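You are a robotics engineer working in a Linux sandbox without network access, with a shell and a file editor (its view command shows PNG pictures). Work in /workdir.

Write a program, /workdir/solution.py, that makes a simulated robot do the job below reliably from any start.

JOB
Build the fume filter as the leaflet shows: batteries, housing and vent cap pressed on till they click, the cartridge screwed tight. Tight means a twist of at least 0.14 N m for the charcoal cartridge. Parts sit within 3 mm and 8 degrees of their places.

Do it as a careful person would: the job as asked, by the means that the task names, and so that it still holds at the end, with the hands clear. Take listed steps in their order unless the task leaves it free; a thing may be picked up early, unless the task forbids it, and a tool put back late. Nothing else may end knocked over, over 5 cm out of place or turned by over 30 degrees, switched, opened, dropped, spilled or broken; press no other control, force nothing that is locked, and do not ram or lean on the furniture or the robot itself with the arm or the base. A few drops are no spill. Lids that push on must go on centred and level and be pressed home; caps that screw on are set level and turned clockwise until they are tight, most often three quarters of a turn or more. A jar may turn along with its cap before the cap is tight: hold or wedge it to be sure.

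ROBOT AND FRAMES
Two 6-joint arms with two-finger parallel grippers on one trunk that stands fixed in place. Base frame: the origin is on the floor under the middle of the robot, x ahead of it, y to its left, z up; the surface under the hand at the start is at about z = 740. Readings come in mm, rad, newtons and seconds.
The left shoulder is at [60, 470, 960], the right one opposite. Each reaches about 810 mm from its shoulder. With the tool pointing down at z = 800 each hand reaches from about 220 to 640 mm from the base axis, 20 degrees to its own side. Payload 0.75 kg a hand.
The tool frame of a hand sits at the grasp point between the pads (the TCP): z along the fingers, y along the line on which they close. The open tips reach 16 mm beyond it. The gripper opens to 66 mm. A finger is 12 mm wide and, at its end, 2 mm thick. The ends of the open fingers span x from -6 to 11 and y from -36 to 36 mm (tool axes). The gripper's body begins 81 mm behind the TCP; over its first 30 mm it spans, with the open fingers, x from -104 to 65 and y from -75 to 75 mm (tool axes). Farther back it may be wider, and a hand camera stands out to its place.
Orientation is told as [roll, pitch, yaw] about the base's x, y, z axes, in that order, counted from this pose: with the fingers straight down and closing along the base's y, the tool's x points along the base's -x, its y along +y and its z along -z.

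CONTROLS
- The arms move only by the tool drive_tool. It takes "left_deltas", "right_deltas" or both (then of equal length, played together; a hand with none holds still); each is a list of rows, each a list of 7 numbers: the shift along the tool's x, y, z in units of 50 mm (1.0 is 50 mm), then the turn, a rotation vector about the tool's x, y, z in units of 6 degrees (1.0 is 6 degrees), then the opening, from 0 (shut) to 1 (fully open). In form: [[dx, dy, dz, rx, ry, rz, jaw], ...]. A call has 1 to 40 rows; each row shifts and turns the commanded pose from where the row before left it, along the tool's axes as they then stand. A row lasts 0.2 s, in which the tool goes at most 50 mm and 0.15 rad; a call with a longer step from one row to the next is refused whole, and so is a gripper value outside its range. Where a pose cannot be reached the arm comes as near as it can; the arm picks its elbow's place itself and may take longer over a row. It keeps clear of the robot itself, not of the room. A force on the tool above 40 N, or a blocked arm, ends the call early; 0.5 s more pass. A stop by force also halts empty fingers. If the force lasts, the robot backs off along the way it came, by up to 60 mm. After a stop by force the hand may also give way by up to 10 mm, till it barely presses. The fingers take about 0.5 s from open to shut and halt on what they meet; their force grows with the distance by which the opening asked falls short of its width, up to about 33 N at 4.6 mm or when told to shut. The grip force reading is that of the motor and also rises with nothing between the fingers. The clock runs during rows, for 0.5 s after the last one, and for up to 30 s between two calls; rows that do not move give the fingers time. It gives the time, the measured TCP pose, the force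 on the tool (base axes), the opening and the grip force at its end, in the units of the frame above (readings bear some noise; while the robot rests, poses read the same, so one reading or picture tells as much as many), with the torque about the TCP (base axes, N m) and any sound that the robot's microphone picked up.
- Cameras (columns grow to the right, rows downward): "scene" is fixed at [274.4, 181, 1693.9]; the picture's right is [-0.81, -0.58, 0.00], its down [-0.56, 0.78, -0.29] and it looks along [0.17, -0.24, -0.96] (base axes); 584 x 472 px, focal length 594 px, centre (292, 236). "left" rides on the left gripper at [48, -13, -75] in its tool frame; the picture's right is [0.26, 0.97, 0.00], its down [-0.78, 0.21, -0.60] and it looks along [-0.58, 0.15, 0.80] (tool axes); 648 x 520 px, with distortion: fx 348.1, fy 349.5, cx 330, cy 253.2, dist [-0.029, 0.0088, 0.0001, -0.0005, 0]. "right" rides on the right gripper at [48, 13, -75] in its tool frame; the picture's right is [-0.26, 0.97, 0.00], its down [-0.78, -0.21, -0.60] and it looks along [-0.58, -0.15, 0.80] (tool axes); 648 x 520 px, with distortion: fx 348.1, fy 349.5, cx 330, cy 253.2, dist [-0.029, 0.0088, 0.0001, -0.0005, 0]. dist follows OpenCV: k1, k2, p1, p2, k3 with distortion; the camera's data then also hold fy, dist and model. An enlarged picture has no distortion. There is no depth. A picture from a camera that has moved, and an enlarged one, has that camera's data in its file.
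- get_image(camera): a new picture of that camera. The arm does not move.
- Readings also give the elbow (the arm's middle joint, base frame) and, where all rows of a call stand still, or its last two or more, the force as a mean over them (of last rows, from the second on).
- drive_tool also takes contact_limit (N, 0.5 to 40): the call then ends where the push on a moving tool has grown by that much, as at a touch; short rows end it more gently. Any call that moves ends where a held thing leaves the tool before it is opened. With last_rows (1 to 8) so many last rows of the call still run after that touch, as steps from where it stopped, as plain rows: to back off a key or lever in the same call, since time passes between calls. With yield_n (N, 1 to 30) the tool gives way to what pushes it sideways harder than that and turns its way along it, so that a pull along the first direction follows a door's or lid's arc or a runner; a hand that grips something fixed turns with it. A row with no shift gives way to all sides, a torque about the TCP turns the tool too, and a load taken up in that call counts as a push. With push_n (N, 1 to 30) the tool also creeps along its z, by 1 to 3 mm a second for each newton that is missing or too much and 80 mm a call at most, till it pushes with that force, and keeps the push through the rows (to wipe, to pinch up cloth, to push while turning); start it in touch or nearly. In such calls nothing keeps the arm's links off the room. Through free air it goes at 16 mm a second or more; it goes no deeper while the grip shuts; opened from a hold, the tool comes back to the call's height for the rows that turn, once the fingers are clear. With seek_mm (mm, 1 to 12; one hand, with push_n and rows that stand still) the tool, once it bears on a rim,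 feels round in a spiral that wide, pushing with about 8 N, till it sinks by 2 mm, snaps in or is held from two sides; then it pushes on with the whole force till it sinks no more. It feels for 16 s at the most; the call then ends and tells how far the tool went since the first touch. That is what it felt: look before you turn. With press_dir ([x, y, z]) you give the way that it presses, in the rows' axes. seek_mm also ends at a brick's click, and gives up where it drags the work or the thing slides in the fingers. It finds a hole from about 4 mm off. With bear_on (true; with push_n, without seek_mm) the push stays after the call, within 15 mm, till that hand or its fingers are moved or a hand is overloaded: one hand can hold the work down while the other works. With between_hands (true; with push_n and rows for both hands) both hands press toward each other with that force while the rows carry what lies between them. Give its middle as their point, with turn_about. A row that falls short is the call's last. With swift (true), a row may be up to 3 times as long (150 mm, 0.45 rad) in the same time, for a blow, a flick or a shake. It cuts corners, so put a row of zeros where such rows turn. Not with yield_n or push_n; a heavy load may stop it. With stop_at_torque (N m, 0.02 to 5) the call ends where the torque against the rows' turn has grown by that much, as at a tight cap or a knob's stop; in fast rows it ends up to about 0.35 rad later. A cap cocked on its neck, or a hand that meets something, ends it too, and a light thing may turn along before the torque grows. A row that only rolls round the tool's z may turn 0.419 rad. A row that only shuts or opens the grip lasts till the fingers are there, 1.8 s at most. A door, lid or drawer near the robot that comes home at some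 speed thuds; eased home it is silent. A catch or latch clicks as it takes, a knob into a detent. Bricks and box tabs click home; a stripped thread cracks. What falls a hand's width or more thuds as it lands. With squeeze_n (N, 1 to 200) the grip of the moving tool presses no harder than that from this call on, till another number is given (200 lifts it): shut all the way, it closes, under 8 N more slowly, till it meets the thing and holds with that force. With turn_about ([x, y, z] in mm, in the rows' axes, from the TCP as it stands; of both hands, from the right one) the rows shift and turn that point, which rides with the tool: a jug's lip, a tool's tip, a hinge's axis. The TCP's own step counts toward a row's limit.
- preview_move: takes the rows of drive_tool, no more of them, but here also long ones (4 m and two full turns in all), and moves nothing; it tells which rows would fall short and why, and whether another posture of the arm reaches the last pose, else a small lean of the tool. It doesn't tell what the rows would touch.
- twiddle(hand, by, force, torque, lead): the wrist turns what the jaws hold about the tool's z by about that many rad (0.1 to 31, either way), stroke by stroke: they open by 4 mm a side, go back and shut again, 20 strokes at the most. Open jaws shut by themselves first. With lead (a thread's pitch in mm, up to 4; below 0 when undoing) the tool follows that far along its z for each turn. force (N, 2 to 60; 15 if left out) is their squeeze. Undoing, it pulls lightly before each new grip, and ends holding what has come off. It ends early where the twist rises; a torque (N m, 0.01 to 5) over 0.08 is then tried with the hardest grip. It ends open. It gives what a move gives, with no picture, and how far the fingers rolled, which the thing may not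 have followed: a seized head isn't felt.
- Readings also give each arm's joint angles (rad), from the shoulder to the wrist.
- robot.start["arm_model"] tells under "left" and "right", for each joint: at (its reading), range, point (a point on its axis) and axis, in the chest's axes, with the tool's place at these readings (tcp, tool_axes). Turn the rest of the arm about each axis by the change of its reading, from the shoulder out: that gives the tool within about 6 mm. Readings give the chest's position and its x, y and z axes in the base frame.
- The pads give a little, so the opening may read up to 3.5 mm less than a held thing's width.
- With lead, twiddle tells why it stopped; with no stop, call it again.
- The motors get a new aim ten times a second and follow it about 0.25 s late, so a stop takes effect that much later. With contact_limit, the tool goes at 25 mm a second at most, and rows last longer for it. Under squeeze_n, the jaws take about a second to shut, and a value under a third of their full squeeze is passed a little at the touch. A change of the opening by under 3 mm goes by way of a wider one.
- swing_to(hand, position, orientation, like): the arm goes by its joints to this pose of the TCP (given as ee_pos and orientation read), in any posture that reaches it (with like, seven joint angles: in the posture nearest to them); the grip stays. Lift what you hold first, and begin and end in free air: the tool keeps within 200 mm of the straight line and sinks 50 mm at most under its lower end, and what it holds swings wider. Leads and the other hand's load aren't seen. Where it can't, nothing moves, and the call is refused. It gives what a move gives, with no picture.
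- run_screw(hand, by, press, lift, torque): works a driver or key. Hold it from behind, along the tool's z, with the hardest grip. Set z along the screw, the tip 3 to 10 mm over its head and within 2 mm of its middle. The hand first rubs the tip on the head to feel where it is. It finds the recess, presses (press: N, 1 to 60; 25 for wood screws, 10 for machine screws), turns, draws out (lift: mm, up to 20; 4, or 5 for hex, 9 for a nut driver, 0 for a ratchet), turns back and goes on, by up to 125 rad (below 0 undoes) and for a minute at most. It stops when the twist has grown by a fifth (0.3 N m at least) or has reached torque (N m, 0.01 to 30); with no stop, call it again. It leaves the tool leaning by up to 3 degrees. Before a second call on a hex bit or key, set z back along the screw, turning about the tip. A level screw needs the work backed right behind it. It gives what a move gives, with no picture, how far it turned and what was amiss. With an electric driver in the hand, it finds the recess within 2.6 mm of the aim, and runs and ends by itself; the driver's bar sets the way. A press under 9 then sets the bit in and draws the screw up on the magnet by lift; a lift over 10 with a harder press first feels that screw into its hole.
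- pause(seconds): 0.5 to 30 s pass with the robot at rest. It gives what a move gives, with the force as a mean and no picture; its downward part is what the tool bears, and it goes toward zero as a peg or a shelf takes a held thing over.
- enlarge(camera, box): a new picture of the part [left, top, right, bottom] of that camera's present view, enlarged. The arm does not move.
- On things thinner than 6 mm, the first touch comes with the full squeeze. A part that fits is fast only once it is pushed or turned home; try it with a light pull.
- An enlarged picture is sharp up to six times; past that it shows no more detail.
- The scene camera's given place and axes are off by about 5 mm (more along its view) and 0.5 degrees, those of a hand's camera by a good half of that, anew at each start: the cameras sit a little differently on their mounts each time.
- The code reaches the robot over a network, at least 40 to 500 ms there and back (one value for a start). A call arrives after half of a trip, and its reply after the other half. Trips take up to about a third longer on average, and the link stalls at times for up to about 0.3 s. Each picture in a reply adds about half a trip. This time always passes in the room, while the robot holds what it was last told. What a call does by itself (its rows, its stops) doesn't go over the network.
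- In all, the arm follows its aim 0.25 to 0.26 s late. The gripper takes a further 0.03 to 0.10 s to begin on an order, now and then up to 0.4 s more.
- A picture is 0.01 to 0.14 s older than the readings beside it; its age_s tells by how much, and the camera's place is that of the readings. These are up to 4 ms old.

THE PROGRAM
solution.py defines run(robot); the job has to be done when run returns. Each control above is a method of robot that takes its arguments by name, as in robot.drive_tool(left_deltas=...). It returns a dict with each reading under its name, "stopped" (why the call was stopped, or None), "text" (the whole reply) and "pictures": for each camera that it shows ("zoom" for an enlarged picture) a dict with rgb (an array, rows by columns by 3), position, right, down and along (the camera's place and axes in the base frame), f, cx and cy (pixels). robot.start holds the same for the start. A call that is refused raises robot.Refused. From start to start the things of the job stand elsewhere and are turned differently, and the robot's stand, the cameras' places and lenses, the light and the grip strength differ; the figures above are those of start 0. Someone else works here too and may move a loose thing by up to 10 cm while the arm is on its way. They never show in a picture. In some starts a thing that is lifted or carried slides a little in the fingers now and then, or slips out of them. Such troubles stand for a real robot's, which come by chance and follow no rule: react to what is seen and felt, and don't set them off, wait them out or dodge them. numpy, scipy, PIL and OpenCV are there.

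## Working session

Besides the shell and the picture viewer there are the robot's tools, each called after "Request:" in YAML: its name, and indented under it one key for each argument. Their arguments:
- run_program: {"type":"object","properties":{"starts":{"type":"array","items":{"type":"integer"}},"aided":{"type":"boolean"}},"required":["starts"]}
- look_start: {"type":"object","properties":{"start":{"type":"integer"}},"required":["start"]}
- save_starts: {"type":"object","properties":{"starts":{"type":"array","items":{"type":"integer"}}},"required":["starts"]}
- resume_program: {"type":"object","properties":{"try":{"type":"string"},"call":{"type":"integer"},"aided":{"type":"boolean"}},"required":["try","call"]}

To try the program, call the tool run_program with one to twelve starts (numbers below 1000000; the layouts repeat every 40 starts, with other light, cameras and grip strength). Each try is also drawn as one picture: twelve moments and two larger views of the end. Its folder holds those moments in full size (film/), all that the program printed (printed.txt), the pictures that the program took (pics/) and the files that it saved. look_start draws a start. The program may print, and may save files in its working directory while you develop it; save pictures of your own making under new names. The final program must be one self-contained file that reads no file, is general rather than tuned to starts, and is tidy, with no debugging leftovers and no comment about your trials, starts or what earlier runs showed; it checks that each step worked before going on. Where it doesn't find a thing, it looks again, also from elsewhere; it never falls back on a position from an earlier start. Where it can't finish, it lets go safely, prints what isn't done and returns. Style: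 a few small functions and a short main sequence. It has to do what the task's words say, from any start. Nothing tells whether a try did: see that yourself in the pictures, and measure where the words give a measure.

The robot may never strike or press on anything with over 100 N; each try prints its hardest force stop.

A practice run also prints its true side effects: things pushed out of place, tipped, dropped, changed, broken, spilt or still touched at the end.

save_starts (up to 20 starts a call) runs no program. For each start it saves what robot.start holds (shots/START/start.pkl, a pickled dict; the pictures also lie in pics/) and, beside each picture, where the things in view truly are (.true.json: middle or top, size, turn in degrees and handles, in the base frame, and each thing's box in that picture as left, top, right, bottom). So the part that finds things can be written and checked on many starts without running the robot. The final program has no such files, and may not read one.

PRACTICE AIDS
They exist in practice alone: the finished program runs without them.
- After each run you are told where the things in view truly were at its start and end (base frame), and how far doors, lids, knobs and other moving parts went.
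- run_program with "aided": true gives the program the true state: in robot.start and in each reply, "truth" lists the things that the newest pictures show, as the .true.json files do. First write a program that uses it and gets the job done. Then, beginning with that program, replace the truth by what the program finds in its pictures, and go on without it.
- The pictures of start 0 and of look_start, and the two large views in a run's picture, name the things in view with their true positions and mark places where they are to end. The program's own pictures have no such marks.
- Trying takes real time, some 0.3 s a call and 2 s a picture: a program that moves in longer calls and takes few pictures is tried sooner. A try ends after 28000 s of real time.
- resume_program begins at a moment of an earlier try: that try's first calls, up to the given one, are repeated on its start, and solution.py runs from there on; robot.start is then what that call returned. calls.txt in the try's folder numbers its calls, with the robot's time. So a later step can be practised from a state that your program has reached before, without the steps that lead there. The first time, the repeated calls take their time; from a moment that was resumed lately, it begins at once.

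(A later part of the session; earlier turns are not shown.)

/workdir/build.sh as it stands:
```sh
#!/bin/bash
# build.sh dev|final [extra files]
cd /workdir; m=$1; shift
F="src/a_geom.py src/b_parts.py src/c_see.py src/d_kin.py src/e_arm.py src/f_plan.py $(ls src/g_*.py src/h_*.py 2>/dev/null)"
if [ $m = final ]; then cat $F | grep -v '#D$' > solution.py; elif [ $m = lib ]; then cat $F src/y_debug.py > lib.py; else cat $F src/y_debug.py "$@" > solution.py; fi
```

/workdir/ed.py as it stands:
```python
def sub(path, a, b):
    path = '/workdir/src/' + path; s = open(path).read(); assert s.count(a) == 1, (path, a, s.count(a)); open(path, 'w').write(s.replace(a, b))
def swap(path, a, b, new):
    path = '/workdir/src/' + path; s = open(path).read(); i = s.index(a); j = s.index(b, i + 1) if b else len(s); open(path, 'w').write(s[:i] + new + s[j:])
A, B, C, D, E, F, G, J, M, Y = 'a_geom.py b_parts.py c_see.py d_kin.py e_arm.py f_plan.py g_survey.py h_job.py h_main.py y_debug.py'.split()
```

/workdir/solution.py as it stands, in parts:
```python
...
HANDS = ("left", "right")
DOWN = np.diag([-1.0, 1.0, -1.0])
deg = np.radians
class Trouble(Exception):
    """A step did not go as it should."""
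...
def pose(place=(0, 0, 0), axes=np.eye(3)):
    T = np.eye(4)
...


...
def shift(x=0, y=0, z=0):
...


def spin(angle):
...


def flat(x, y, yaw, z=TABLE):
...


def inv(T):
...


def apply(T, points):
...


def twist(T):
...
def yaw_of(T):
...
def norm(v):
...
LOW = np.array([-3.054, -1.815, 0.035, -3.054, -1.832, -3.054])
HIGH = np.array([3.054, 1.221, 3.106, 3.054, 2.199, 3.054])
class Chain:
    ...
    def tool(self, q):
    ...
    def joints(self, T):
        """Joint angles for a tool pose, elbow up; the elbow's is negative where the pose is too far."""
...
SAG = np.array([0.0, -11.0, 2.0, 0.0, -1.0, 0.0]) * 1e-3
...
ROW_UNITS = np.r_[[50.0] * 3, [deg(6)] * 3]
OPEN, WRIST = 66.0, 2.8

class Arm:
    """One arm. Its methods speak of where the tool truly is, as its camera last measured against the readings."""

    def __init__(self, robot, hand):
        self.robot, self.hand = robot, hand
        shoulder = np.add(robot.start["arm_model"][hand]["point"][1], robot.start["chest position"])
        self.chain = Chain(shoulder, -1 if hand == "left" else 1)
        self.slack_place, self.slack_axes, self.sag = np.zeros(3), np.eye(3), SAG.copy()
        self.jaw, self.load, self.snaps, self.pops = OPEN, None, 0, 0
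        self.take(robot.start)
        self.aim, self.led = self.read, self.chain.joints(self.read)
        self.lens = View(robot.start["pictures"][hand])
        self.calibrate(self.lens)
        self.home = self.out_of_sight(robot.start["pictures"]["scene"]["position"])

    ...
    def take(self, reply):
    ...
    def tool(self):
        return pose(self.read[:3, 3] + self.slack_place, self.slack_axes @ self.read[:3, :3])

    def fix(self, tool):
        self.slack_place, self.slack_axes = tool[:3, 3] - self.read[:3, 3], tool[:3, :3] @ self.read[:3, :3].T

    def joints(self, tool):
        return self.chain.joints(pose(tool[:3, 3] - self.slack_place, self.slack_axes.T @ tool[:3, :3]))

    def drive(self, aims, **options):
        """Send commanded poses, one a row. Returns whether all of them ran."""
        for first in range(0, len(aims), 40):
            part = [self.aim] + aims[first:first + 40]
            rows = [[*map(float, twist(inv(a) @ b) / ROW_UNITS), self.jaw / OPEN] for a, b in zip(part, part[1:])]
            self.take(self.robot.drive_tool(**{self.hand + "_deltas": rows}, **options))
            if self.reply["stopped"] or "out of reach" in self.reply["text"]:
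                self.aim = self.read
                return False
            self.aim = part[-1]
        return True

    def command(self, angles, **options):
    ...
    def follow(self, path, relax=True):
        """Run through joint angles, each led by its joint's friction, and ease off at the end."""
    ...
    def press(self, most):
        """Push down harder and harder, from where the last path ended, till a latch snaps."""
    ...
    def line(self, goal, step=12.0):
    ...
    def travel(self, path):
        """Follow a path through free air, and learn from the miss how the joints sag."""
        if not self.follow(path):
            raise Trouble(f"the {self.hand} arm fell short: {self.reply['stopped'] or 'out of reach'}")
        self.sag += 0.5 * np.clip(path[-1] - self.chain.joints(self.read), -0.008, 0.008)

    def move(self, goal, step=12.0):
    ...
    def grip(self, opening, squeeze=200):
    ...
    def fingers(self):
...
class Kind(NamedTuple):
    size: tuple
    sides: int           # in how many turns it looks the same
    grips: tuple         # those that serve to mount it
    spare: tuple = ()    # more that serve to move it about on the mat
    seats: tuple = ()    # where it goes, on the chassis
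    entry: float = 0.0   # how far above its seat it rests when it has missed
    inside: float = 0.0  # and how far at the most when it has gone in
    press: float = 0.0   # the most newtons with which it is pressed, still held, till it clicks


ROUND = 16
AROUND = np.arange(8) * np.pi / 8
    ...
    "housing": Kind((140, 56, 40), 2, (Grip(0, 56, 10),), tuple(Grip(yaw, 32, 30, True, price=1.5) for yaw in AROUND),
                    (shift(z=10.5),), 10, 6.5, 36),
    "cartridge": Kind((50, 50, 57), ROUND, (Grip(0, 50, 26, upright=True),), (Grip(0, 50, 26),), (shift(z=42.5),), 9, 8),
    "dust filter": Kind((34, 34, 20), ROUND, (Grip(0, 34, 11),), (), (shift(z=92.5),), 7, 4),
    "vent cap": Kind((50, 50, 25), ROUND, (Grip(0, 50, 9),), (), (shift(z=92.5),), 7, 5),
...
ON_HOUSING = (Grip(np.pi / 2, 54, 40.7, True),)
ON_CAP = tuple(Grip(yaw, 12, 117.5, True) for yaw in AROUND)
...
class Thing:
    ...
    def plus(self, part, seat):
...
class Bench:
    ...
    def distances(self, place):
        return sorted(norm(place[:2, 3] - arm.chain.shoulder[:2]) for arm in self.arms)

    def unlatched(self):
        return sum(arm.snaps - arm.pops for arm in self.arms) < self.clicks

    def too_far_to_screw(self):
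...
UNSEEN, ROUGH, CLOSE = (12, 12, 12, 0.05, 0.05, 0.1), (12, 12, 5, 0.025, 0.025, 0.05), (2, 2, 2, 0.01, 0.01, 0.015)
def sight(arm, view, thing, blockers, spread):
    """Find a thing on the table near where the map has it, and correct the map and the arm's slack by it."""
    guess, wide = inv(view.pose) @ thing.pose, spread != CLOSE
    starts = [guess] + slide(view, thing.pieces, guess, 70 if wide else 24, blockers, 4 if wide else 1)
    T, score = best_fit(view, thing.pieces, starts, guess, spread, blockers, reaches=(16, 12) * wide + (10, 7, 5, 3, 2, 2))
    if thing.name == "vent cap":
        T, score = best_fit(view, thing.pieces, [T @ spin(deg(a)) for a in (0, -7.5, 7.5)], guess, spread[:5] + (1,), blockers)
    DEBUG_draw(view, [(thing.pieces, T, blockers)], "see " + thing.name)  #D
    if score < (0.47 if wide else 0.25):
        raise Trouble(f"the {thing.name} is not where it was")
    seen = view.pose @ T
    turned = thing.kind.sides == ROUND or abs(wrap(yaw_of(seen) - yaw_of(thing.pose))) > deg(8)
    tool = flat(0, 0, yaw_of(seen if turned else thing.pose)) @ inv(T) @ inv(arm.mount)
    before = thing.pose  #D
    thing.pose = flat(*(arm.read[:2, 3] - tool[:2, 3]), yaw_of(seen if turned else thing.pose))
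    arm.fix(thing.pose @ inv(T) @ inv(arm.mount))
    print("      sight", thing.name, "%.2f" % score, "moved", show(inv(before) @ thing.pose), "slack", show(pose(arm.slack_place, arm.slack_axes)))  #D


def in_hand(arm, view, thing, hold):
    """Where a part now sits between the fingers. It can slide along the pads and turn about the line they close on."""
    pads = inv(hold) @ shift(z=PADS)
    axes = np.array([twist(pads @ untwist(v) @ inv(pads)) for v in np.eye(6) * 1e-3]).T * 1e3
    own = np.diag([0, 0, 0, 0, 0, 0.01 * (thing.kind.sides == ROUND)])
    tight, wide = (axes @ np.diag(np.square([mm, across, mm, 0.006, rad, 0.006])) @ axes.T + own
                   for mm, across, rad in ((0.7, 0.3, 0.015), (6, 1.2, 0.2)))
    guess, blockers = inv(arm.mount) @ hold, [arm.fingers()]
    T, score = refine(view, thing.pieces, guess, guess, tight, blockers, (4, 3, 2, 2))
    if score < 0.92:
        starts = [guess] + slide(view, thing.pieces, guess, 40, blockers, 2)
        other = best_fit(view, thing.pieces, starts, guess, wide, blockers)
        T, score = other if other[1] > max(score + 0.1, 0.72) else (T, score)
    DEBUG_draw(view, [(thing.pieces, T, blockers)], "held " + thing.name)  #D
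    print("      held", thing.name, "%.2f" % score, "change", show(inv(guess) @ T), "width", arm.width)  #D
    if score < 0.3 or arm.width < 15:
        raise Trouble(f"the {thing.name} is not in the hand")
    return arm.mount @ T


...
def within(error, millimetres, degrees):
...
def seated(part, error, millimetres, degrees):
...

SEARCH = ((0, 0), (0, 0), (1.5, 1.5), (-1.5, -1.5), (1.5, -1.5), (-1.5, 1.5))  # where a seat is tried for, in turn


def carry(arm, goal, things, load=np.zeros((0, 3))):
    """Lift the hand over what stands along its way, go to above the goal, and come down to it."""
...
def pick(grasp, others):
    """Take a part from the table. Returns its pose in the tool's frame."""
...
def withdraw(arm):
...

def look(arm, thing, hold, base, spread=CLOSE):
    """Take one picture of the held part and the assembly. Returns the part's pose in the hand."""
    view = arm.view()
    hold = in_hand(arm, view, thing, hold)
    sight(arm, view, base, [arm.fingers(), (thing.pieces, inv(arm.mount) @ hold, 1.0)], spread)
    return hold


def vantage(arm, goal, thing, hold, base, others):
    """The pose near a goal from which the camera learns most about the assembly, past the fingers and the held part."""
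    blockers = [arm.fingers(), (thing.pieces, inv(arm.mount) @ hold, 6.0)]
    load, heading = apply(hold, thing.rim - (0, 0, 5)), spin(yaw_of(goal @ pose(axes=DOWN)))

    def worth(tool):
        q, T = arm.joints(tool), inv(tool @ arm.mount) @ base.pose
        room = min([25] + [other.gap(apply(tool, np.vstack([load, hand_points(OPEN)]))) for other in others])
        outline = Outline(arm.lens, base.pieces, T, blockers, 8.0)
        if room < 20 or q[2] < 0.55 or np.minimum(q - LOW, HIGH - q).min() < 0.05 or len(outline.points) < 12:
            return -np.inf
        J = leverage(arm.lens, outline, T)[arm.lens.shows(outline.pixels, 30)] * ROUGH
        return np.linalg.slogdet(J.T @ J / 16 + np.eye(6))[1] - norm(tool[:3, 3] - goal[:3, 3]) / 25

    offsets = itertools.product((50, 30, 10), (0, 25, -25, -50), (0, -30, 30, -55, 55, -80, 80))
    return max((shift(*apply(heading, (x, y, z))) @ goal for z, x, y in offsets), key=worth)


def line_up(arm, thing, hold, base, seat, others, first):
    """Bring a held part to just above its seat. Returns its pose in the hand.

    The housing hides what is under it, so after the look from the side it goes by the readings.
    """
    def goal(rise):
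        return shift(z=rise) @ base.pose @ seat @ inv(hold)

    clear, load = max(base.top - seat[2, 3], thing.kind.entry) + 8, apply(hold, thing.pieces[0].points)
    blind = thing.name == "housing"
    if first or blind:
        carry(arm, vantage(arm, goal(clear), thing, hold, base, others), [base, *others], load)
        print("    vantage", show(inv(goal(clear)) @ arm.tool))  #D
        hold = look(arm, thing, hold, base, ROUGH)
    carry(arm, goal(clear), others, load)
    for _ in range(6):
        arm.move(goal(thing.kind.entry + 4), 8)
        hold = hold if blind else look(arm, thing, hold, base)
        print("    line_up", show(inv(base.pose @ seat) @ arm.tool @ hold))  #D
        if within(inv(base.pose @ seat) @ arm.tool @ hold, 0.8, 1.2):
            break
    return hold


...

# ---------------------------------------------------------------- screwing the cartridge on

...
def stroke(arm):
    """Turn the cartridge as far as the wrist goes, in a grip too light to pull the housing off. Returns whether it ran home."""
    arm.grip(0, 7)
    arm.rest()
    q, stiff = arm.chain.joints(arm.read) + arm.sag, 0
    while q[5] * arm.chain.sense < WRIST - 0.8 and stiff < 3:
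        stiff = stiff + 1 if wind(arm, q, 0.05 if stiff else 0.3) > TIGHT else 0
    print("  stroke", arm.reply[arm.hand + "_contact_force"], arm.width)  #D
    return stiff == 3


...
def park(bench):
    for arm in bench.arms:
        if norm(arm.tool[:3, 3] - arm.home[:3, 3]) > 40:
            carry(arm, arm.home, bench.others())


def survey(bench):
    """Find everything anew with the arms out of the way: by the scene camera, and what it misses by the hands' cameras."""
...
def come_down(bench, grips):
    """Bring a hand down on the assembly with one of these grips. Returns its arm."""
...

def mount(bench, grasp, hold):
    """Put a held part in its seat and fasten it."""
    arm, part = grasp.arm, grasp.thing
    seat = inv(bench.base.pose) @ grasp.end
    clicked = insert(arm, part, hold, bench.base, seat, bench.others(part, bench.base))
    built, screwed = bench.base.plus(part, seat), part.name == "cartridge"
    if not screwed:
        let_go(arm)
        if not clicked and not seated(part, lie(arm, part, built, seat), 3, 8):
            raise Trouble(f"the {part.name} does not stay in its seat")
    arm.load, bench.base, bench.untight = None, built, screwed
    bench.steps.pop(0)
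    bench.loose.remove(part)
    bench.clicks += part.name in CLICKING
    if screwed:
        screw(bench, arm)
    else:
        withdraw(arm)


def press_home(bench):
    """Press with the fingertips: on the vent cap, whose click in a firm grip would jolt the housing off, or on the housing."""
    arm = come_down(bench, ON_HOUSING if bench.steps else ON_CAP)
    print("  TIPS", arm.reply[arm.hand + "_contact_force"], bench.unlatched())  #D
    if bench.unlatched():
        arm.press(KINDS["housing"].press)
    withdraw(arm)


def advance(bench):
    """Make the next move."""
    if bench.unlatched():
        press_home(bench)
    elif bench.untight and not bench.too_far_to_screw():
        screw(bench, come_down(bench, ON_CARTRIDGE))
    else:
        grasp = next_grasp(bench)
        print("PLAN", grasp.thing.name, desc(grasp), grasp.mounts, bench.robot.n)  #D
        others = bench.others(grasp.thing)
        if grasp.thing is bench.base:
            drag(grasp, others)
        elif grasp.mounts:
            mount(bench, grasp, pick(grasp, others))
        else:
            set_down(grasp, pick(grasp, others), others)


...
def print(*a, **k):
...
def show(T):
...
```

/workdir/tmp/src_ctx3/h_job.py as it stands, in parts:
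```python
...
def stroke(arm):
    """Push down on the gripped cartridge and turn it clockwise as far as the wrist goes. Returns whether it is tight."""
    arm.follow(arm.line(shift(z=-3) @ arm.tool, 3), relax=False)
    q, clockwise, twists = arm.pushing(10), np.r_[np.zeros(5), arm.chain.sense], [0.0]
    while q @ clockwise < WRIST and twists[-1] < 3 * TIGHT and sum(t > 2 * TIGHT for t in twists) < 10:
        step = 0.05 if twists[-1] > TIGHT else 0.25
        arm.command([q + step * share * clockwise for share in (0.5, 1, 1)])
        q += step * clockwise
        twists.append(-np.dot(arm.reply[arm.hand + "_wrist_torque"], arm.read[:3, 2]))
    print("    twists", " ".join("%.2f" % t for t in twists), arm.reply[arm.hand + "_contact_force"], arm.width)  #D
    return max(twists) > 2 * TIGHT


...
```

```bash
cd /workdir && python - <<'EOF'
from ed import *
# slack as one value, re-sync
sub(E, "        self.slack_place, self.slack_axes, self.sag = np.zeros(3), np.eye(3), SAG.copy()\n", "        self.slack, self.sag, self.astray = Slack(np.zeros(3), np.eye(3)), SAG.copy(), False\n")
sub(E, "class Arm:\n", '''class Slack(NamedTuple):
    """What has to be added to the readings of a tool's place and axes."""
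    place: np.ndarray
    axes: np.ndarray


class Arm:
''')
sub(E, "pose(self.read[:3, 3] + self.slack_place, self.slack_axes @ self.read[:3, :3])", "pose(self.read[:3, 3] + self.slack.place, self.slack.axes @ self.read[:3, :3])")
sub(E, "self.slack_place, self.slack_axes = tool[:3, 3] - self.read[:3, 3], tool[:3, :3] @ self.read[:3, :3].T", "self.slack = Slack(tool[:3, 3] - self.read[:3, 3], tool[:3, :3] @ self.read[:3, :3].T)")
sub(E, "pose(tool[:3, 3] - self.slack_place, self.slack_axes.T @ tool[:3, :3])", "pose(tool[:3, 3] - self.slack.place, self.slack.axes.T @ tool[:3, :3])")
sub(E, '''            if self.reply["stopped"] or "out of reach" in self.reply["text"]:
                self.aim = self.read
                return False
            self.aim = part[-1]
        return True
''', '''            self.aim = self.read if self.reply["stopped"] else part[-1]
            self.astray |= "out of reach" in self.reply["text"]
            if self.reply["stopped"]:
                return False
        return True

    def restate_aim(self):
        """In free air, name the commanded pose outright: after a row that fell short, the sum of the rows no longer tells it."""
        angles = Rotation.from_matrix(self.aim[:3, :3] @ DOWN).as_euler("xyz")
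        self.take(self.robot.swing_to(hand=self.hand, position=self.aim[:3, 3].tolist(), orientation=angles.tolist(),
                                      like=self.reply[self.hand + "_joint angles"]))
        self.astray = False
''')
sub(E, "        if not self.follow(path):\n", "        if not self.follow(path) or norm(self.chain.tool(path[-1])[:3, 3] - self.read[:3, 3]) > 35:\n")
sub(M, '''            carry(arm, arm.home, bench.others())
''', '''            carry(arm, arm.home, bench.others())
        if arm.astray:
            arm.restate_aim()
''')
sub(F, "norm(place[:2, 3] - arm.chain.shoulder[:2]) for arm", "norm(place[:2, 3] - (arm.chain.shoulder + arm.slack.place)[:2]) for arm")
sub(F, '''    def unlatched(self):
        return sum(arm.snaps - arm.pops for arm in self.arms) < self.clicks
''', '''    def latched(self):
        return sum(arm.snaps - arm.pops for arm in self.arms)

    def unlatched(self):
        return self.latched() < self.clicks
''')
sub(F, "still held, till it clicks\n", '''still held, till it clicks
    hides: bool = False  # whether it hides its seat from the camera of the hand that holds it
    sinks: float = -1.0  # how far above its seat it is lowered to
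''')
sub(F, "(shift(z=10.5),), 10, 6.5, 36),", "(shift(z=10.5),), 10, 4.5, 33, True),")
sub(F, "(shift(z=42.5),), 9, 8),", "(shift(z=42.5),),\n                      9, 7.5, hides=True, sinks=3.5),")
# sight
sub(J, "70 if wide else 24", "90 if wide else 24")
swap(J, "    tool = flat(0, 0, yaw_of(seen if", '    print("      sight"', '''    before = thing.pose  #D
    yaw = yaw_of(seen if turned else thing.pose)
    place = arm.tool[:2, 3] - (spin(yaw) @ inv(T) @ inv(arm.mount))[:2, 3]
    thing.pose = flat(*(place + 0.6 * wide * (thing.pose[:2, 3] - place)), yaw)
    arm.fix(thing.pose @ inv(T) @ inv(arm.mount))
''')
sub(J, "show(pose(arm.slack_place, arm.slack_axes))", "show(pose(*arm.slack))")
sub(J, "other[1] > max(score + 0.1, 0.72) else", "other[1] > np.clip(0.72, score + 0.1, score + 0.2) else")
swap(J, "def look(", "def vantage(", '''def look(arm, thing, hold, base, spread=CLOSE):
    """Take one picture of the held part and, unless it hides that, of the assembly. Returns the part's pose in the hand."""
    view = arm.view()
    hold = in_hand(arm, view, thing, hold)
    if spread != CLOSE or not thing.kind.hides:
        sight(arm, view, base, [arm.fingers(), (thing.pieces, inv(arm.mount) @ hold, 1.0)], spread)
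    return hold


def rehearse(grasp, base, seat, others):
    """Look at a seat with the empty hand, from where it will hold the part. Returns the assembly's pose and the arm's slack there."""
    arm = grasp.arm
    arm.jaw = OPEN
    for rise, spread in ((45, UNSEEN), (4, CLOSE), (4, CLOSE)):
        carry(arm, shift(z=grasp.thing.kind.entry + rise) @ base.pose @ seat @ inv(grasp.hold), [base, *others])
        sight(arm, arm.view(), base, [arm.fingers()], spread)
    return base.pose, arm.slack


''')
swap(J, "def line_up(", "# ---------------------------------------------------------------- screwing", '''def bring_over(arm, thing, hold, base, seat, others, rehearsed):
    """Carry a held part to above its seat, with a look at the assembly on the way. Returns the part's pose in the hand."""
    def goal():
        return shift(z=max(base.top - seat[2, 3], thing.kind.entry) + 8) @ base.pose @ seat @ inv(hold)

    load = apply(hold, thing.pieces[0].points)
    base.pose, arm.slack = rehearsed or (base.pose, arm.slack)
    carry(arm, vantage(arm, goal(), thing, hold, base, others), [base, *others], load)
    print("    vantage", show(inv(goal()) @ arm.tool))  #D
    expected, hold = inv(arm.tool) @ base.pose, look(arm, thing, hold, base, ROUGH)
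    if rehearsed:
        print("    check", show(inv(expected) @ inv(arm.tool) @ base.pose))  #D
        if not within(inv(expected) @ inv(arm.tool) @ base.pose, 9, 6):
            raise Trouble("the assembly has been moved")
        base.pose, arm.slack = rehearsed
    carry(arm, goal(), others, load)
    return hold


def line_up(arm, thing, hold, base, seat):
    """Bring a held part to just above its seat. Returns its pose in the hand."""
    for _ in range(7):
        arm.move(shift(z=thing.kind.entry + 4) @ base.pose @ seat @ inv(hold), 8)
        hold = look(arm, thing, hold, base)
        print("    line_up", show(inv(base.pose @ seat) @ arm.tool @ hold))  #D
        if within(inv(base.pose @ seat) @ arm.tool @ hold, 0.8, 1.2):
            break
    return hold


def insert(arm, thing, hold, base, seat):
    """Lower a held part into its seat and, if it is one to be pressed, press it till it clicks. Returns whether it clicked."""
    snaps = arm.snaps
    for offset in SEARCH:
        hold = line_up(arm, thing, hold, base, seat @ shift(*offset))
        if thing.name == "cartridge":
            arm.grip(0, LIGHT_GRIP)
        arm.follow(arm.line(base.pose @ seat @ shift(*offset, thing.kind.sinks) @ inv(hold), 2.5), relax=False)
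        if arm.snaps == snaps:
            hold = look(arm, thing, hold, base)
        error = inv(base.pose @ seat) @ arm.tool @ hold
        print("    DOWN", thing.name, show(error), arm.reply[arm.hand + "_contact_force"])  #D
        if arm.snaps == snaps and thing.kind.press and seated(thing, error, 4, 3):
            arm.press(thing.kind.press)
        if arm.snaps > snaps or not thing.kind.press and seated(thing, error, 2.5, 4):
            return arm.snaps > snaps
        print("    MISSED")  #D
        arm.move(shift(z=thing.kind.entry + 8) @ arm.tool)
    raise Trouble(f"the {thing.name} does not go in")


''')
sub(J, "# where a seat is tried for, in turn\n", "# where a seat is tried for, in turn\nLIGHT_GRIP = 7  # N: too light to pull the housing off by the cartridge\n")
sub(J, "as far as the wrist goes, in a grip too light to pull the housing off. Returns", "as far as the wrist goes. Returns")
sub(J, "    arm.grip(0, 7)\n", "    arm.grip(0, LIGHT_GRIP)\n")
swap(M, "def mount(", "    built, screwed =", '''def mount(bench, grasp):
    """Take a part, put it in its seat and fasten it."""
    arm, part, base = grasp.arm, grasp.thing, bench.base
    seat, others = inv(base.pose) @ grasp.end, bench.others(part, base)
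    rehearsed = part.kind.hides and rehearse(grasp, base, seat, [part, *others])
    hold = bring_over(arm, part, pick(grasp, [base, *others]), base, seat, others, rehearsed)
    clicked = insert(arm, part, hold, base, seat)
''')
sub(M, "bench.base.plus(part, seat), part.name", "base.plus(part, seat), part.name")
sub(M, "mount(bench, grasp, pick(grasp, others))", "mount(bench, grasp)")
swap(M, "    arm = come_down(bench, ON_HOUSING if", "def advance(", '''    before, arm = bench.latched(), come_down(bench, ON_HOUSING if bench.steps else ON_CAP)
    print("  TIPS", arm.reply[arm.hand + "_contact_force"], bench.unlatched())  #D
    for _ in range(bench.clicks - bench.latched()):
        arm.press(30)
    if bench.latched() > before:
        bench.clicks = bench.latched()  # latches that take together are heard as one
    withdraw(arm)
    if bench.unlatched():
        raise Trouble("a latch does not take")


''')
EOF
grep -n "slack_" src/*.py; ./build.sh dev && python -m py_compile solution.py && cp solution.py sol_034.py; cat > x1.py <<'EOF'


def run(robot):
    for hand in HANDS:
        arm = Arm(robot, hand); s = -arm.chain.sense
        for y in (-100, 0, 80, 160, 240, 320):
            out = []
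            for x in (240, 220, 200, 180, 160):
                ok = ''
                for yaw in (0, 90, 180):
                    T = flat(x, s * y, deg(yaw) * s, 765) @ pose(axes=DOWN)
                    q = arm.chain.joints(T)
                    if q[2] < 0.3 or np.any(q < LOW) or np.any(q > HIGH): ok += '.'; continue
                    rows = [[*map(float, twist(inv(a) @ b) / ROW_UNITS), 1] for a, b in itertools.pairwise([arm.aim] + [arm.chain.tool(p) for p in np.linspace(arm.chain.joints(arm.read), q, 7)[1:]])]
                    t = robot.preview_move(**{hand + "_deltas": rows})["text"]
                    ok += 'y' if t.startswith('every') else 'N'
                    if not t.startswith('every') and y in (0, 160) and yaw == 0 and hand == 'left': print('   ', x, y, t[:200])
                out.append(ok)
            print("RES", hand, y, out)
EOF
./build.sh dev x1.py
```

```text
(no output)
```

Request:
run_program:
  starts: [14]
  aided: true

```text
start 14: the program ran to its end; ended at 68 s after 180 calls; force stops 0; side effects: none; picture: runs/034_start14/film.png
truly, at the start (base frame, mm): filter chassis middle [382.0, 24.0, 750.0], turned -177.0 degrees; filter fan middle [541.0, -62.0, 750.0], turned -71.0 degrees; dust filter middle [370.0, 118.0, 750.0], turned -10.0 degrees; battery pack middle [412.0, -78.0, 751.0], turned 23.0 degrees; battery pack middle [286.0, -201.0, 751.0], turned 60.0 degrees; filter housing middle [477.0, 174.0, 760.0], turned 73.0 degrees; charcoal cartridge middle [516.0, -161.0, 768.0], turned -149.0 degrees; vent cap middle [370.0, -154.0, 752.0], turned 121.0 degrees; locating cone middle [338.0, 287.0, 748.0], turned 90.0 degrees; pouring gate middle [430.0, 303.0, 749.0], turned -70.0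 degrees; locating cone middle [350.0, 341.0, 748.0], turned 90.0 degrees; printed tram middle [438.0, 375.0, 751.0], turned -98.0 degrees; locating cone middle [338.0, 395.0, 748.0], turned 90.0 degrees; parting bed middle [533.0, 355.0, 751.0], turned -87.0 degrees
truly, at the end (base frame, mm): filter chassis middle [382.0, 24.0, 750.0], turned -177.0 degrees; filter fan middle [541.0, -62.0, 750.0], turned -71.0 degrees; dust filter middle [370.0, 118.0, 750.0], turned -10.0 degrees; battery pack middle [412.0, -78.0, 751.0], turned 23.0 degrees; battery pack middle [286.0, -201.0, 751.0], turned 60.0 degrees; filter housing middle [477.0, 174.0, 760.0], turned 73.0 degrees; charcoal cartridge middle [516.0, -161.0, 768.0], turned -149.0 degrees; vent cap middle [370.0, -154.0, 752.0], turned 121.0 degrees; locating cone middle [338.0, 287.0, 748.0], turned 90.0 degrees; pouring gate middle [430.0, 303.0, 749.0], turned -70.0 degrees; locating cone middle [350.0, 341.0, 748.0], turned 90.0 degrees; printed tram middle [438.0, 375.0, 751.0], turned -98.0 degrees; locating cone middle [338.0, 395.0, 748.0], turned 90.0 degrees; parting bed middle [533.0, 355.0, 751.0], turned -87.0 degrees
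```

```bash
cd /workdir; cut -c1-220 runs/034_start14/log.txt
```

```text
calibrated left 0.96 [0.2 0.9 -4.0 | -0.1 -0.0 0.3]
RES left -100 ['NNN', 'yNy', 'NNN', 'NNN', 'NNN']
    200 0 left hand would fall short: row 6 (row 6: the arm would meet the robot's body; short by 6.0 mm and 0.0 rad; no clear posture reaches the last pose from here; it does with the tool turned by [-0.192, 0
    180 0 left hand would fall short: row 6 (row 6: the arm would meet the robot's body; short by 28.0 mm and 0.0 rad; no clear posture reaches the last pose from here)
    160 0 left hand would fall short: row 6 (row 6: the arm would meet the robot's body; short by 49.0 mm and 0.0 rad; no clear posture reaches the last pose from here)
RES left 0 ['yyy', 'yNy', 'NNN', 'NNN', 'NNN']
RES left 80 ['yyy', 'yNy', 'NNN', 'NNN', 'NNN']
    200 160 left hand would fall short: row 6 (row 6: the arm would meet the robot's body; short by 5.0 mm and 0.0 rad; no clear posture reaches the last pose from here; it does with the tool turned by [-0.192, 0
    180 160 left hand would fall short: row 6 (row 6: the arm would meet the robot's body; short by 36.0 mm and 0.0 rad; no clear posture reaches the last pose from here)
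    160 160 left hand would fall short: row 6 (row 6: the arm would meet the robot's body; short by 59.0 mm and 0.0 rad; no clear posture reaches the last pose from here)
RES left 160 ['yyy', 'yNy', 'NNN', 'NNN', 'NNN']
RES left 240 ['yyy', 'yNy', 'NNN', 'NNN', 'NNN']
RES left 320 ['yyy', 'yNy', 'NNN', 'NNN', 'NNN']
calibrated right 0.98 [0.3 1.1 0.9 | -0.0 0.1 0.0]
RES right -100 ['NNN', 'NNN', 'NNN', 'NNN', 'NNN']
RES right 0 ['yyy', 'yNy', 'NNN', 'NNN', 'NNN']
RES right 80 ['yyy', 'yNy', 'NNN', 'NNN', 'NNN']
RES right 160 ['yyy', 'yNy', 'NNN', 'NNN', 'NNN']
RES right 240 ['yyy', 'yNy', 'NNN', 'NNN', 'NNN']
RES right 320 ['yyy', 'yNy', 'NNN', 'NNN', 'NNN']
```

```bash
cd /workdir; ls; wc -l src/*; cat build.sh; cat ed.py
```

```text
__pycache__
an1.py
an3.py
build.sh
cal1.py
dimfit.py
dimfit2.py
ed.py
exp1.py
exp2.py
exp3.py
exp4.py
exp5.py
exp6.py
exp7.py
exp8.py
exp9.py
fingfit.py
head7.py
kin0.py
lay.py
lay2.py
lib.py
log.sh
m.png
m.sh
mont.py
pics
plantest.py
pt2.py
pt3.py
runs
shots
sol_034.py
solution.py
src
src_029
st1.py
st2.py
start0
sum.sh
sv1.py
sv2.py
sv3.py
t2.py
tmp
vt.py
x1.py
  165 src/a_geom.py
   54 src/b_parts.py
  130 src/c_see.py
   43 src/d_kin.py
  165 src/e_arm.py
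  289 src/f_plan.py
   76 src/g_survey.py
  321 src/h_job.py
  140 src/h_main.py
   88 src/y_debug.py
 1471 total
#!/bin/bash
# build.sh dev|final [extra files]
cd /workdir; m=$1; shift
F="src/a_geom.py src/b_parts.py src/c_see.py src/d_kin.py src/e_arm.py src/f_plan.py $(ls src/g_*.py src/h_*.py 2>/dev/null)"
if [ $m = final ]; then cat $F | grep -v '#D$' > solution.py; elif [ $m = lib ]; then cat $F src/y_debug.py > lib.py; else cat $F src/y_debug.py "$@" > solution.py; fi
def sub(path, a, b):
    path = '/workdir/src/' + path; s = open(path).read(); assert s.count(a) == 1, (path, a, s.count(a)); open(path, 'w').write(s.replace(a, b))
def swap(path, a, b, new):
    path = '/workdir/src/' + path; s = open(path).read(); i = s.index(a); j = s.index(b, i + 1) if b else len(s); open(path, 'w').write(s[:i] + new + s[j:])
A, B, C, D, E, F, G, J, M, Y = 'a_geom.py b_parts.py c_see.py d_kin.py e_arm.py f_plan.py g_survey.py h_job.py h_main.py y_debug.py'.split()
```

```bash
cd /workdir; cat src/a_geom.py src/b_parts.py src/c_see.py
```

```text
"""Builds the fume filter: fan, batteries, housing, cartridge, dust filter and vent cap.

The scene camera maps the parts. Every grasp and every placement is then steered by the hand's
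camera, which fits the outlines of known shapes. Lengths are in mm; poses are 4 x 4 matrices.
"""
import contextlib
import copy
import functools
import itertools
from typing import NamedTuple

import cv2
import numpy as np
from scipy.spatial import ConvexHull
from scipy.spatial.transform import Rotation

TABLE = 740.0
BENCH = np.array([(240, 680), (-330, 390)])  # the span in x and y where the parts are looked for
TIGHT = 0.14  # N m
HANDS = ("left", "right")
DOWN = np.diag([-1.0, 1.0, -1.0])
deg = np.radians


class Trouble(Exception):
    """A step did not go as it should."""


# ---------------------------------------------------------------- poses

def pose(place=(0, 0, 0), axes=np.eye(3)):
    T = np.eye(4)
    T[:3, :3], T[:3, 3] = axes, place
    return T


def turn(vector):
    return Rotation.from_rotvec(vector).as_matrix()


def turn_of(axes):
    return Rotation.from_matrix(axes[:3, :3]).as_rotvec()


def shift(x=0, y=0, z=0):
    return pose((x, y, z))


def spin(angle):
    return pose(axes=turn((0, 0, angle)))


def flat(x, y, yaw, z=TABLE):
    return shift(x, y, z) @ spin(yaw)


def inv(T):
    return pose(-T[:3, :3].T @ T[:3, 3], T[:3, :3].T)


def apply(T, points):
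    return np.asarray(points) @ T[:3, :3].T + T[:3, 3]


def twist(T):
    return np.r_[T[:3, 3], turn_of(T)]


def untwist(v):
    return pose(v[:3], turn(v[3:]))


def yaw_of(T):
    return np.arctan2(T[1, 0] - T[0, 1], T[0, 0] + T[1, 1])


def tilt_of(T):
    return np.arccos(np.clip(T[2, 2], -1, 1))


def wrap(angle, period=2 * np.pi):
    return (angle + period / 2) % period - period / 2


def norm(v):
    return np.linalg.norm(v, axis=-1)


def between(A, B, share):
    return pose(A[:3, 3] + share * (B[:3, 3] - A[:3, 3]), A[:3, :3] @ turn(share * turn_of(inv(A) @ B)))


# ---------------------------------------------------------------- shapes

# What a piece has more of than its surroundings, as weights on log red, green and blue.
DARK, LIGHT = (-0.33, -0.33, -0.33), (0.6, 0.4, 0.0)
GREEN, BLUE, WARM, GOLD = (-0.9, 1.4, -0.5), (-1.0, 0.0, 1.0), (0.8, 0.0, -0.8), (0.9, -0.2, -0.5)
PALE, COOL, GREY, PLAIN = (0.6, -0.2, 0.3), (-0.7, -0.4, 0.4), (1.0, 0.1, -0.85), (0.0, 0.0, 0.0)


class Piece:
    """A convex piece of a thing. Its outline is looked for by its tint; a solid one hides others."""

    def __init__(self, points, tint=PLAIN, solid=True):
        self.points, self.tint, self.solid = np.asarray(points, float), np.array(tint), solid
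        hull = ConvexHull(self.points)
        self.planes = np.unique(hull.equations.round(5), axis=0)
        face = np.repeat(np.arange(len(hull.simplices)), 3)
        other = hull.neighbors.ravel()
        ends = np.stack([np.roll(hull.simplices, k, 1).ravel() for k in (1, 2)], 1)
        self.ends = ends[face < other]
        self.faces = hull.equations[face[face < other]], hull.equations[other[face < other]]

    def moved(self, T):
        return Piece(apply(T, self.points), self.tint, self.solid)

    def outline(self, eye, spacing):
        """Points along the outline as seen from the eye, each with the ways that are outward and along."""
        front = [f[:, :3] @ eye + f[:, 3] > 0 for f in self.faces]
        ends = self.ends[front[0] != front[1]]
        a, b = self.points[ends[:, 0]], self.points[ends[:, 1]]
        run = np.r_[0, np.cumsum(norm(b - a))]
        at = np.arange(spacing / 2, run[-1], spacing)
        k = np.searchsorted(run, at) - 1
        share = (at - run[k]) / (run[k + 1] - run[k])
        points = a[k] + share[:, None] * (b - a)[k]
        out = np.cross(points - eye, (b - a)[k])
        out *= (np.sign(np.sum(out * (points - self.points.mean(0)), 1)) / norm(out))[:, None]
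        return points, out, (b - a)[k] / norm(b - a)[k, None]

    def hides(self, eye, points, margin):
        start = self.planes[:, :3] @ eye + self.planes[:, 3] - margin
        rate = (points - eye) @ self.planes[:, :3].T
        t = -start / np.where(np.abs(rate) < 1e-9, 1e-9, rate)
        enter = np.where(rate <= -1e-9, t, 0).max(1).clip(0)
        return enter < np.where(rate > -1e-9, t, 1).min(1).clip(None, 1)


def oblong(sx, sy, z, corner=0.0):
    arcs = [(0.0,)] * 4 if not corner else [deg(90 * k + np.array([0, 22.5, 45, 67.5, 90])) for k in range(4)]
    return [(i * (sx / 2 - corner) + corner * np.cos(a), j * (sy / 2 - corner) + corner * np.sin(a), z)
            for (i, j), arc in zip(((1, 1), (-1, 1), (-1, -1), (1, -1)), arcs) for a in arc]


def ring(radius, z):
    return [(radius * np.cos(a), radius * np.sin(a), z) for a in deg(np.arange(0, 360, 10))]


def block(sx, sy, z0, z1, tint=PLAIN, at=np.eye(4), bevel=0.0, corner=0.0):
    points = oblong(sx, sy, z0, corner) + oblong(sx, sy, z1 - bevel, corner)
    if bevel:
        points += oblong(sx - 2 * bevel, sy - 2 * bevel, z1, corner)
    return Piece(apply(at, points), tint)


def drum(radius, z0, z1, tint=PLAIN, bevel=0.0):
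    return Piece(ring(radius, z0) + ring(radius, z1 - bevel) + (ring(radius - bevel, z1) if bevel else []), tint)


def patch(sx, sy, tint, at):
    return Piece(apply(at, oblong(sx, sy, 0) + oblong(sx, sy, 0.05)), tint, solid=False)


def disc(radius, z, tint):
    return Piece(ring(radius, z) + ring(radius, z + 0.05), tint, solid=False)


# ---------------------------------------------------------------- the parts, each with its origin under its middle

def chassis_shape():
    pieces = [block(152, 68, 0, 9.5), patch(151, 67.2, GREY, shift(z=9.7))]
    for end in (spin(0), spin(np.pi)):
        pieces += [patch(30, 38, GREEN, end @ shift(45, 0, 10.1)),
                   block(6.8, 21.8, 10, 17, GOLD, end @ shift(45), bevel=1.3),
                   block(3.9, 49.1, 10, 20.7, DARK, end @ shift(64.7), bevel=1.6)]
    return pieces + [block(2.85, 29.7, 10, 15.8, DARK, spin(k * np.pi / 2) @ shift(22), bevel=1) for k in range(4)]


def housing_shape():
    upright = pose(axes=turn((np.pi / 2, 0, 0)))
    grille = [patch(n, 1.95, DARK, shift(0, 4 * k, 39)) for k, n in zip(range(-2, 3), (18, 24, 25, 24, 18))]
    vents = [patch(1.95, 15, DARK, spin(a) @ shift(6 * k, -28, 15) @ upright) for k in range(-5, 6) for a in (0, np.pi)]
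    return [block(140, 56, 0, 30.2, LIGHT), drum(16, 30, 38.9, bevel=1.2)] + grille + vents


def cap_shape():
    return [drum(25, 0, 25, WARM)] + [patch(13, 2, DARK, spin(k * np.pi / 8) @ shift(14.5, 0, 25)) for k in range(16)]


def finger_shape(opening):
    tip = [(x, y, 16.0) for x in (-1.42, 8.92) for y in (0.06, 0.66)]
    root = [(x, y, -30.0) for x in (-17.56, 17.61) for y in (4.44, 22.49)]
    knuckle = [(x, y, z) for x, z in ((-17.6, -29), (21, -27), (33, -44), (34, -80), (-36, -80)) for y in (4.4, 36)]
    return [Piece((np.array(points) + (0, opening / 2, 0)) * (1, side, 1), tint)
            for points, tint in ((tip + root, DARK), (knuckle, PLAIN)) for side in (1, -1)]


SHAPES = {
    "chassis": chassis_shape(),
    "fan": [block(40, 40, 1.5, 20, DARK, corner=3.3), disc(18.6, 20, (-1, 0, 0.3)), disc(8.4, 20, (0, 0.4, 0.6))],
    "battery": [block(26, 40, 0, 21.8, GREEN, bevel=0.65, corner=3.3), patch(22, 12, PALE, shift(z=21.8))],
    "housing": housing_shape(),
    "cartridge": [drum(25, 0, 50, DARK, 0.8), drum(21.2, 50, 56.5, DARK, 1), disc(25.05, 11.6, WARM), disc(25.05, 38.5, COOL)],
    "dust filter": [drum(17, 17.8, 20, BLUE, 0.5), drum(16.7, 3, 17.8), drum(17, 1, 3, BLUE)],
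    "vent cap": cap_shape(),
}

# The faces that a part shows from above. Here the tint is a colour: log red, green and blue, less the mat's.
WHITE, SKY = (0.48, 0.37, 0.27), (-0.52, -0.23, 0.06)
FACES = {
    "chassis": [patch(152, 68, (-0.06, -0.12, -0.16), shift(z=10)),
                *(patch(30, 38, (-0.62, -0.31, -0.66), shift(x, 0, 10.1)) for x in (-45, 45))],
    "fan": [patch(42, 42, (-0.8, -0.78, -0.72), shift(z=20)), disc(8.4, 20, SKY)],
    "battery": [patch(26, 40, (-0.41, 0.08, -0.4), shift(z=22)), patch(22, 12, WHITE, shift(z=22))],
    "housing": [patch(140, 56, WHITE, shift(z=30.2))],
    "cartridge": [disc(25, 52, (-0.7, -0.79, -0.85))],
    "dust filter": [disc(17, 20, SKY)],
    "vent cap": [disc(25, 25, (0.42, -0.16, -0.75))],
}


# ---------------------------------------------------------------- fitting outlines to a picture

class View:
    """A picture with its lens and the pose that was given for its camera."""

    def __init__(self, picture):
        self.rgb = np.asarray(picture["rgb"], np.float32)
        self.focal = np.array([picture["f"], picture.get("fy", picture["f"])])
        self.centre = np.array([picture["cx"], picture["cy"]])
        self.bend = picture["dist"][:2] if "dist" in picture else (0, 0)
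        axes = np.array([picture[k] for k in ("right", "down", "along")]).T
        self.pose = pose(picture["position"], Rotation.from_matrix(axes).as_matrix())
        self.size = np.array(self.rgb.shape[1::-1])
        self.smooth = cv2.GaussianBlur(self.rgb, (0, 0), 0.7)

    def project(self, points):
        xy = points[..., :2] / np.maximum(points[..., 2:], 1.0)
        r2 = np.minimum(np.sum(xy ** 2, -1, keepdims=True), 2.5)
        return xy * (1 + self.bend[0] * r2 + self.bend[1] * r2 ** 2) * self.focal + self.centre - 0.5

    def shows(self, pixels, border=4):
        return np.all((pixels > border) & (pixels < self.size - 1 - border), -1)

    def sample(self, image, pixels):
        pixels = pixels.astype(np.float32)
        return cv2.remap(image, pixels[..., 0], pixels[..., 1], cv2.INTER_LINEAR, borderMode=cv2.BORDER_REPLICATE)


class Outline:
    """The parts of a thing's outlines that a view shows when the thing is at T in the camera's frame."""

    def __init__(self, view, pieces, T, blockers=(), gap=4.0):
        eye = inv(T)[:3, 3]
        spacing = gap * max(norm(eye), 40) / view.focal[0]
        drawn = [p for p in pieces if p.tint.any()]
        found = [p.outline(eye, spacing) for p in drawn]
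        points, out, along = (np.vstack([f[k] for f in found]) for k in range(3))
        which = np.concatenate([np.full(len(f[0]), k) for k, f in enumerate(found)])
        seen = apply(T, points)
        keep = view.shows(view.project(seen)) & (seen[:, 2] > 5)
        for piece in pieces:
            if piece.solid:
                keep[keep] = ~piece.hides(eye, points[keep], -0.15)
        for others, U, margin in blockers:
            local = apply(inv(U), seen)
            for piece in others:
                if piece.solid:
                    keep[keep] = ~piece.hides(inv(U)[:3, 3], local[keep], margin)
        self.points, self.tints = points[keep], np.array([p.tint for p in drawn], np.float32)[which[keep]]
        self.pixels = view.project(seen[keep])
        tangent = view.project(apply(T, self.points + 0.05 * along[keep])) - self.pixels
        outward = view.project(apply(T, self.points + 0.05 * out[keep])) - self.pixels
        normal = tangent[:, ::-1] * (1, -1)
        self.normals = normal * (np.sign(np.sum(normal * outward, 1)) / (norm(normal) + 1e-12))[:, None]


def edges(view, outline, reach):
    """For each outline point: offsets along its normal at which there are edges, and how well each fits its tint."""
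    steps = np.arange(-reach - 2.5, reach + 2.6, 0.5)
    line = outline.pixels[:, None] + steps[:, None] * outline.normals[:, None]
    side = (outline.normals[:, ::-1] * (1, -1))[:, None]
    colour = sum(view.sample(view.smooth, line + k * side) for k in (-1, 0, 1)) / 3
    slope = norm(colour[:, 2:] - colour[:, :-2])
    before, here, after = slope[:, 3:-5], slope[:, 4:-4], slope[:, 5:-3]
    level = np.einsum("nsc,nc->ns", np.log(colour + 15), outline.tints)
    contrast = level[:, 2:-8] - level[:, 8:-2]
    peak = (here > before) & (here >= after) & (here > 1.5) & (contrast > 0.04)
    offsets = steps[5:-5] + 0.25 * (before - after) / np.minimum(before - 2 * here + after, -1e-6)
    return np.where(peak, offsets, 0), np.where(peak, np.minimum(contrast / 0.2, 1), 0)


def match(view, outline, reach):
    """The offset of the likeliest edge at each outline point, and its weight."""
    offsets, quality = edges(view, outline, reach)
    best = np.argmax(quality * np.exp(-(offsets / reach) ** 2), 1)[:, None]
    return np.take_along_axis(offsets, best, 1)[:, 0], np.take_along_axis(quality, best, 1)[:, 0]


def leverage(view, outline, T):
    """How far each outline point moves along its normal when the thing shifts or turns in its own frame."""
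    moved = [view.project(apply(T @ untwist(v), outline.points)) for v in np.eye(6) * 1e-3]
    return np.stack([np.sum((m - outline.pixels) * outline.normals, 1) for m in moved], 1) * 1e3


def support(view, outline):
    """The share of the outline that lies on fitting edges."""
    if len(outline.points) < 12:
        return 0.0
    offsets, quality = match(view, outline, 2.0)
    return float(np.mean(np.sqrt(quality) * (np.abs(offsets) < 1.3)))


def refine(view, pieces, T, prior, spread, blockers=(), reaches=(10, 7, 5, 3, 2, 2)):
    """Move a thing from T onto the edges, and score the fit. `spread` tells how far it may lie from `prior`, in its own axes."""
    stiff = np.diag(1 / np.asarray(spread, float) ** 2) if np.ndim(spread) == 1 else np.linalg.inv(spread)
    for reach in reaches:
        outline = Outline(view, pieces, T, blockers)
        if len(outline.points) < 12:
            return T, 0.0
        offsets, quality = match(view, outline, reach)
        J, step, away = leverage(view, outline, T), np.zeros(6), twist(inv(prior) @ T)
        for scale in reach * np.array([1.0, 0.6, 0.4, 0.3]):
            w = quality / (1 + ((offsets - J @ step) / scale) ** 2) ** 2 / (1 + reach / 2) ** 2
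            step = np.linalg.solve(J.T @ (J * w[:, None]) + stiff, J.T @ (w * offsets) - stiff @ away)
        T = T @ untwist(step)
    return T, support(view, Outline(view, pieces, T, blockers)) - min(0.004 * away @ stiff @ away, 0.1)


def best_fit(view, pieces, starts, *priors, **options):
    return max((refine(view, pieces, T, *priors, **options) for T in starts), key=lambda fit: fit[1])


def slide(view, pieces, T, reach, blockers=(), count=1):
    """Poses like T, slid across the line of sight by up to `reach` pixels to where the outline fits best."""
    outline = Outline(view, pieces, T, blockers, gap=7.0)
    if len(outline.points) < 8:
        return []
    depths, level = apply(T, outline.points)[:, 2:], cv2.GaussianBlur(np.log(view.rgb + 15), (0, 0), 2.5)
    steps = np.array(list(itertools.product(range(-reach, reach + 1, 2), repeat=2))) * np.median(depths) / view.focal
    pixels = outline.pixels + steps[:, None] * view.focal / depths
    slope = sum(np.einsum("snc,nc->sn", view.sample(cv2.Sobel(level, cv2.CV_32F, 1 - k, k) / 8, pixels),
                          outline.tints * outline.normals[:, k:k + 1]) for k in (0, 1))
    score, found = np.sum(np.clip(-slope, -0.01, 0.035) * view.shows(pixels, 0), 1), []
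    for _ in range(count):
        best = steps[score.argmax()]
        found.append(shift(*best) @ T)
        score[norm(steps - best) < 9 * np.median(depths) / view.focal[0]] = -np.inf
    return found
```

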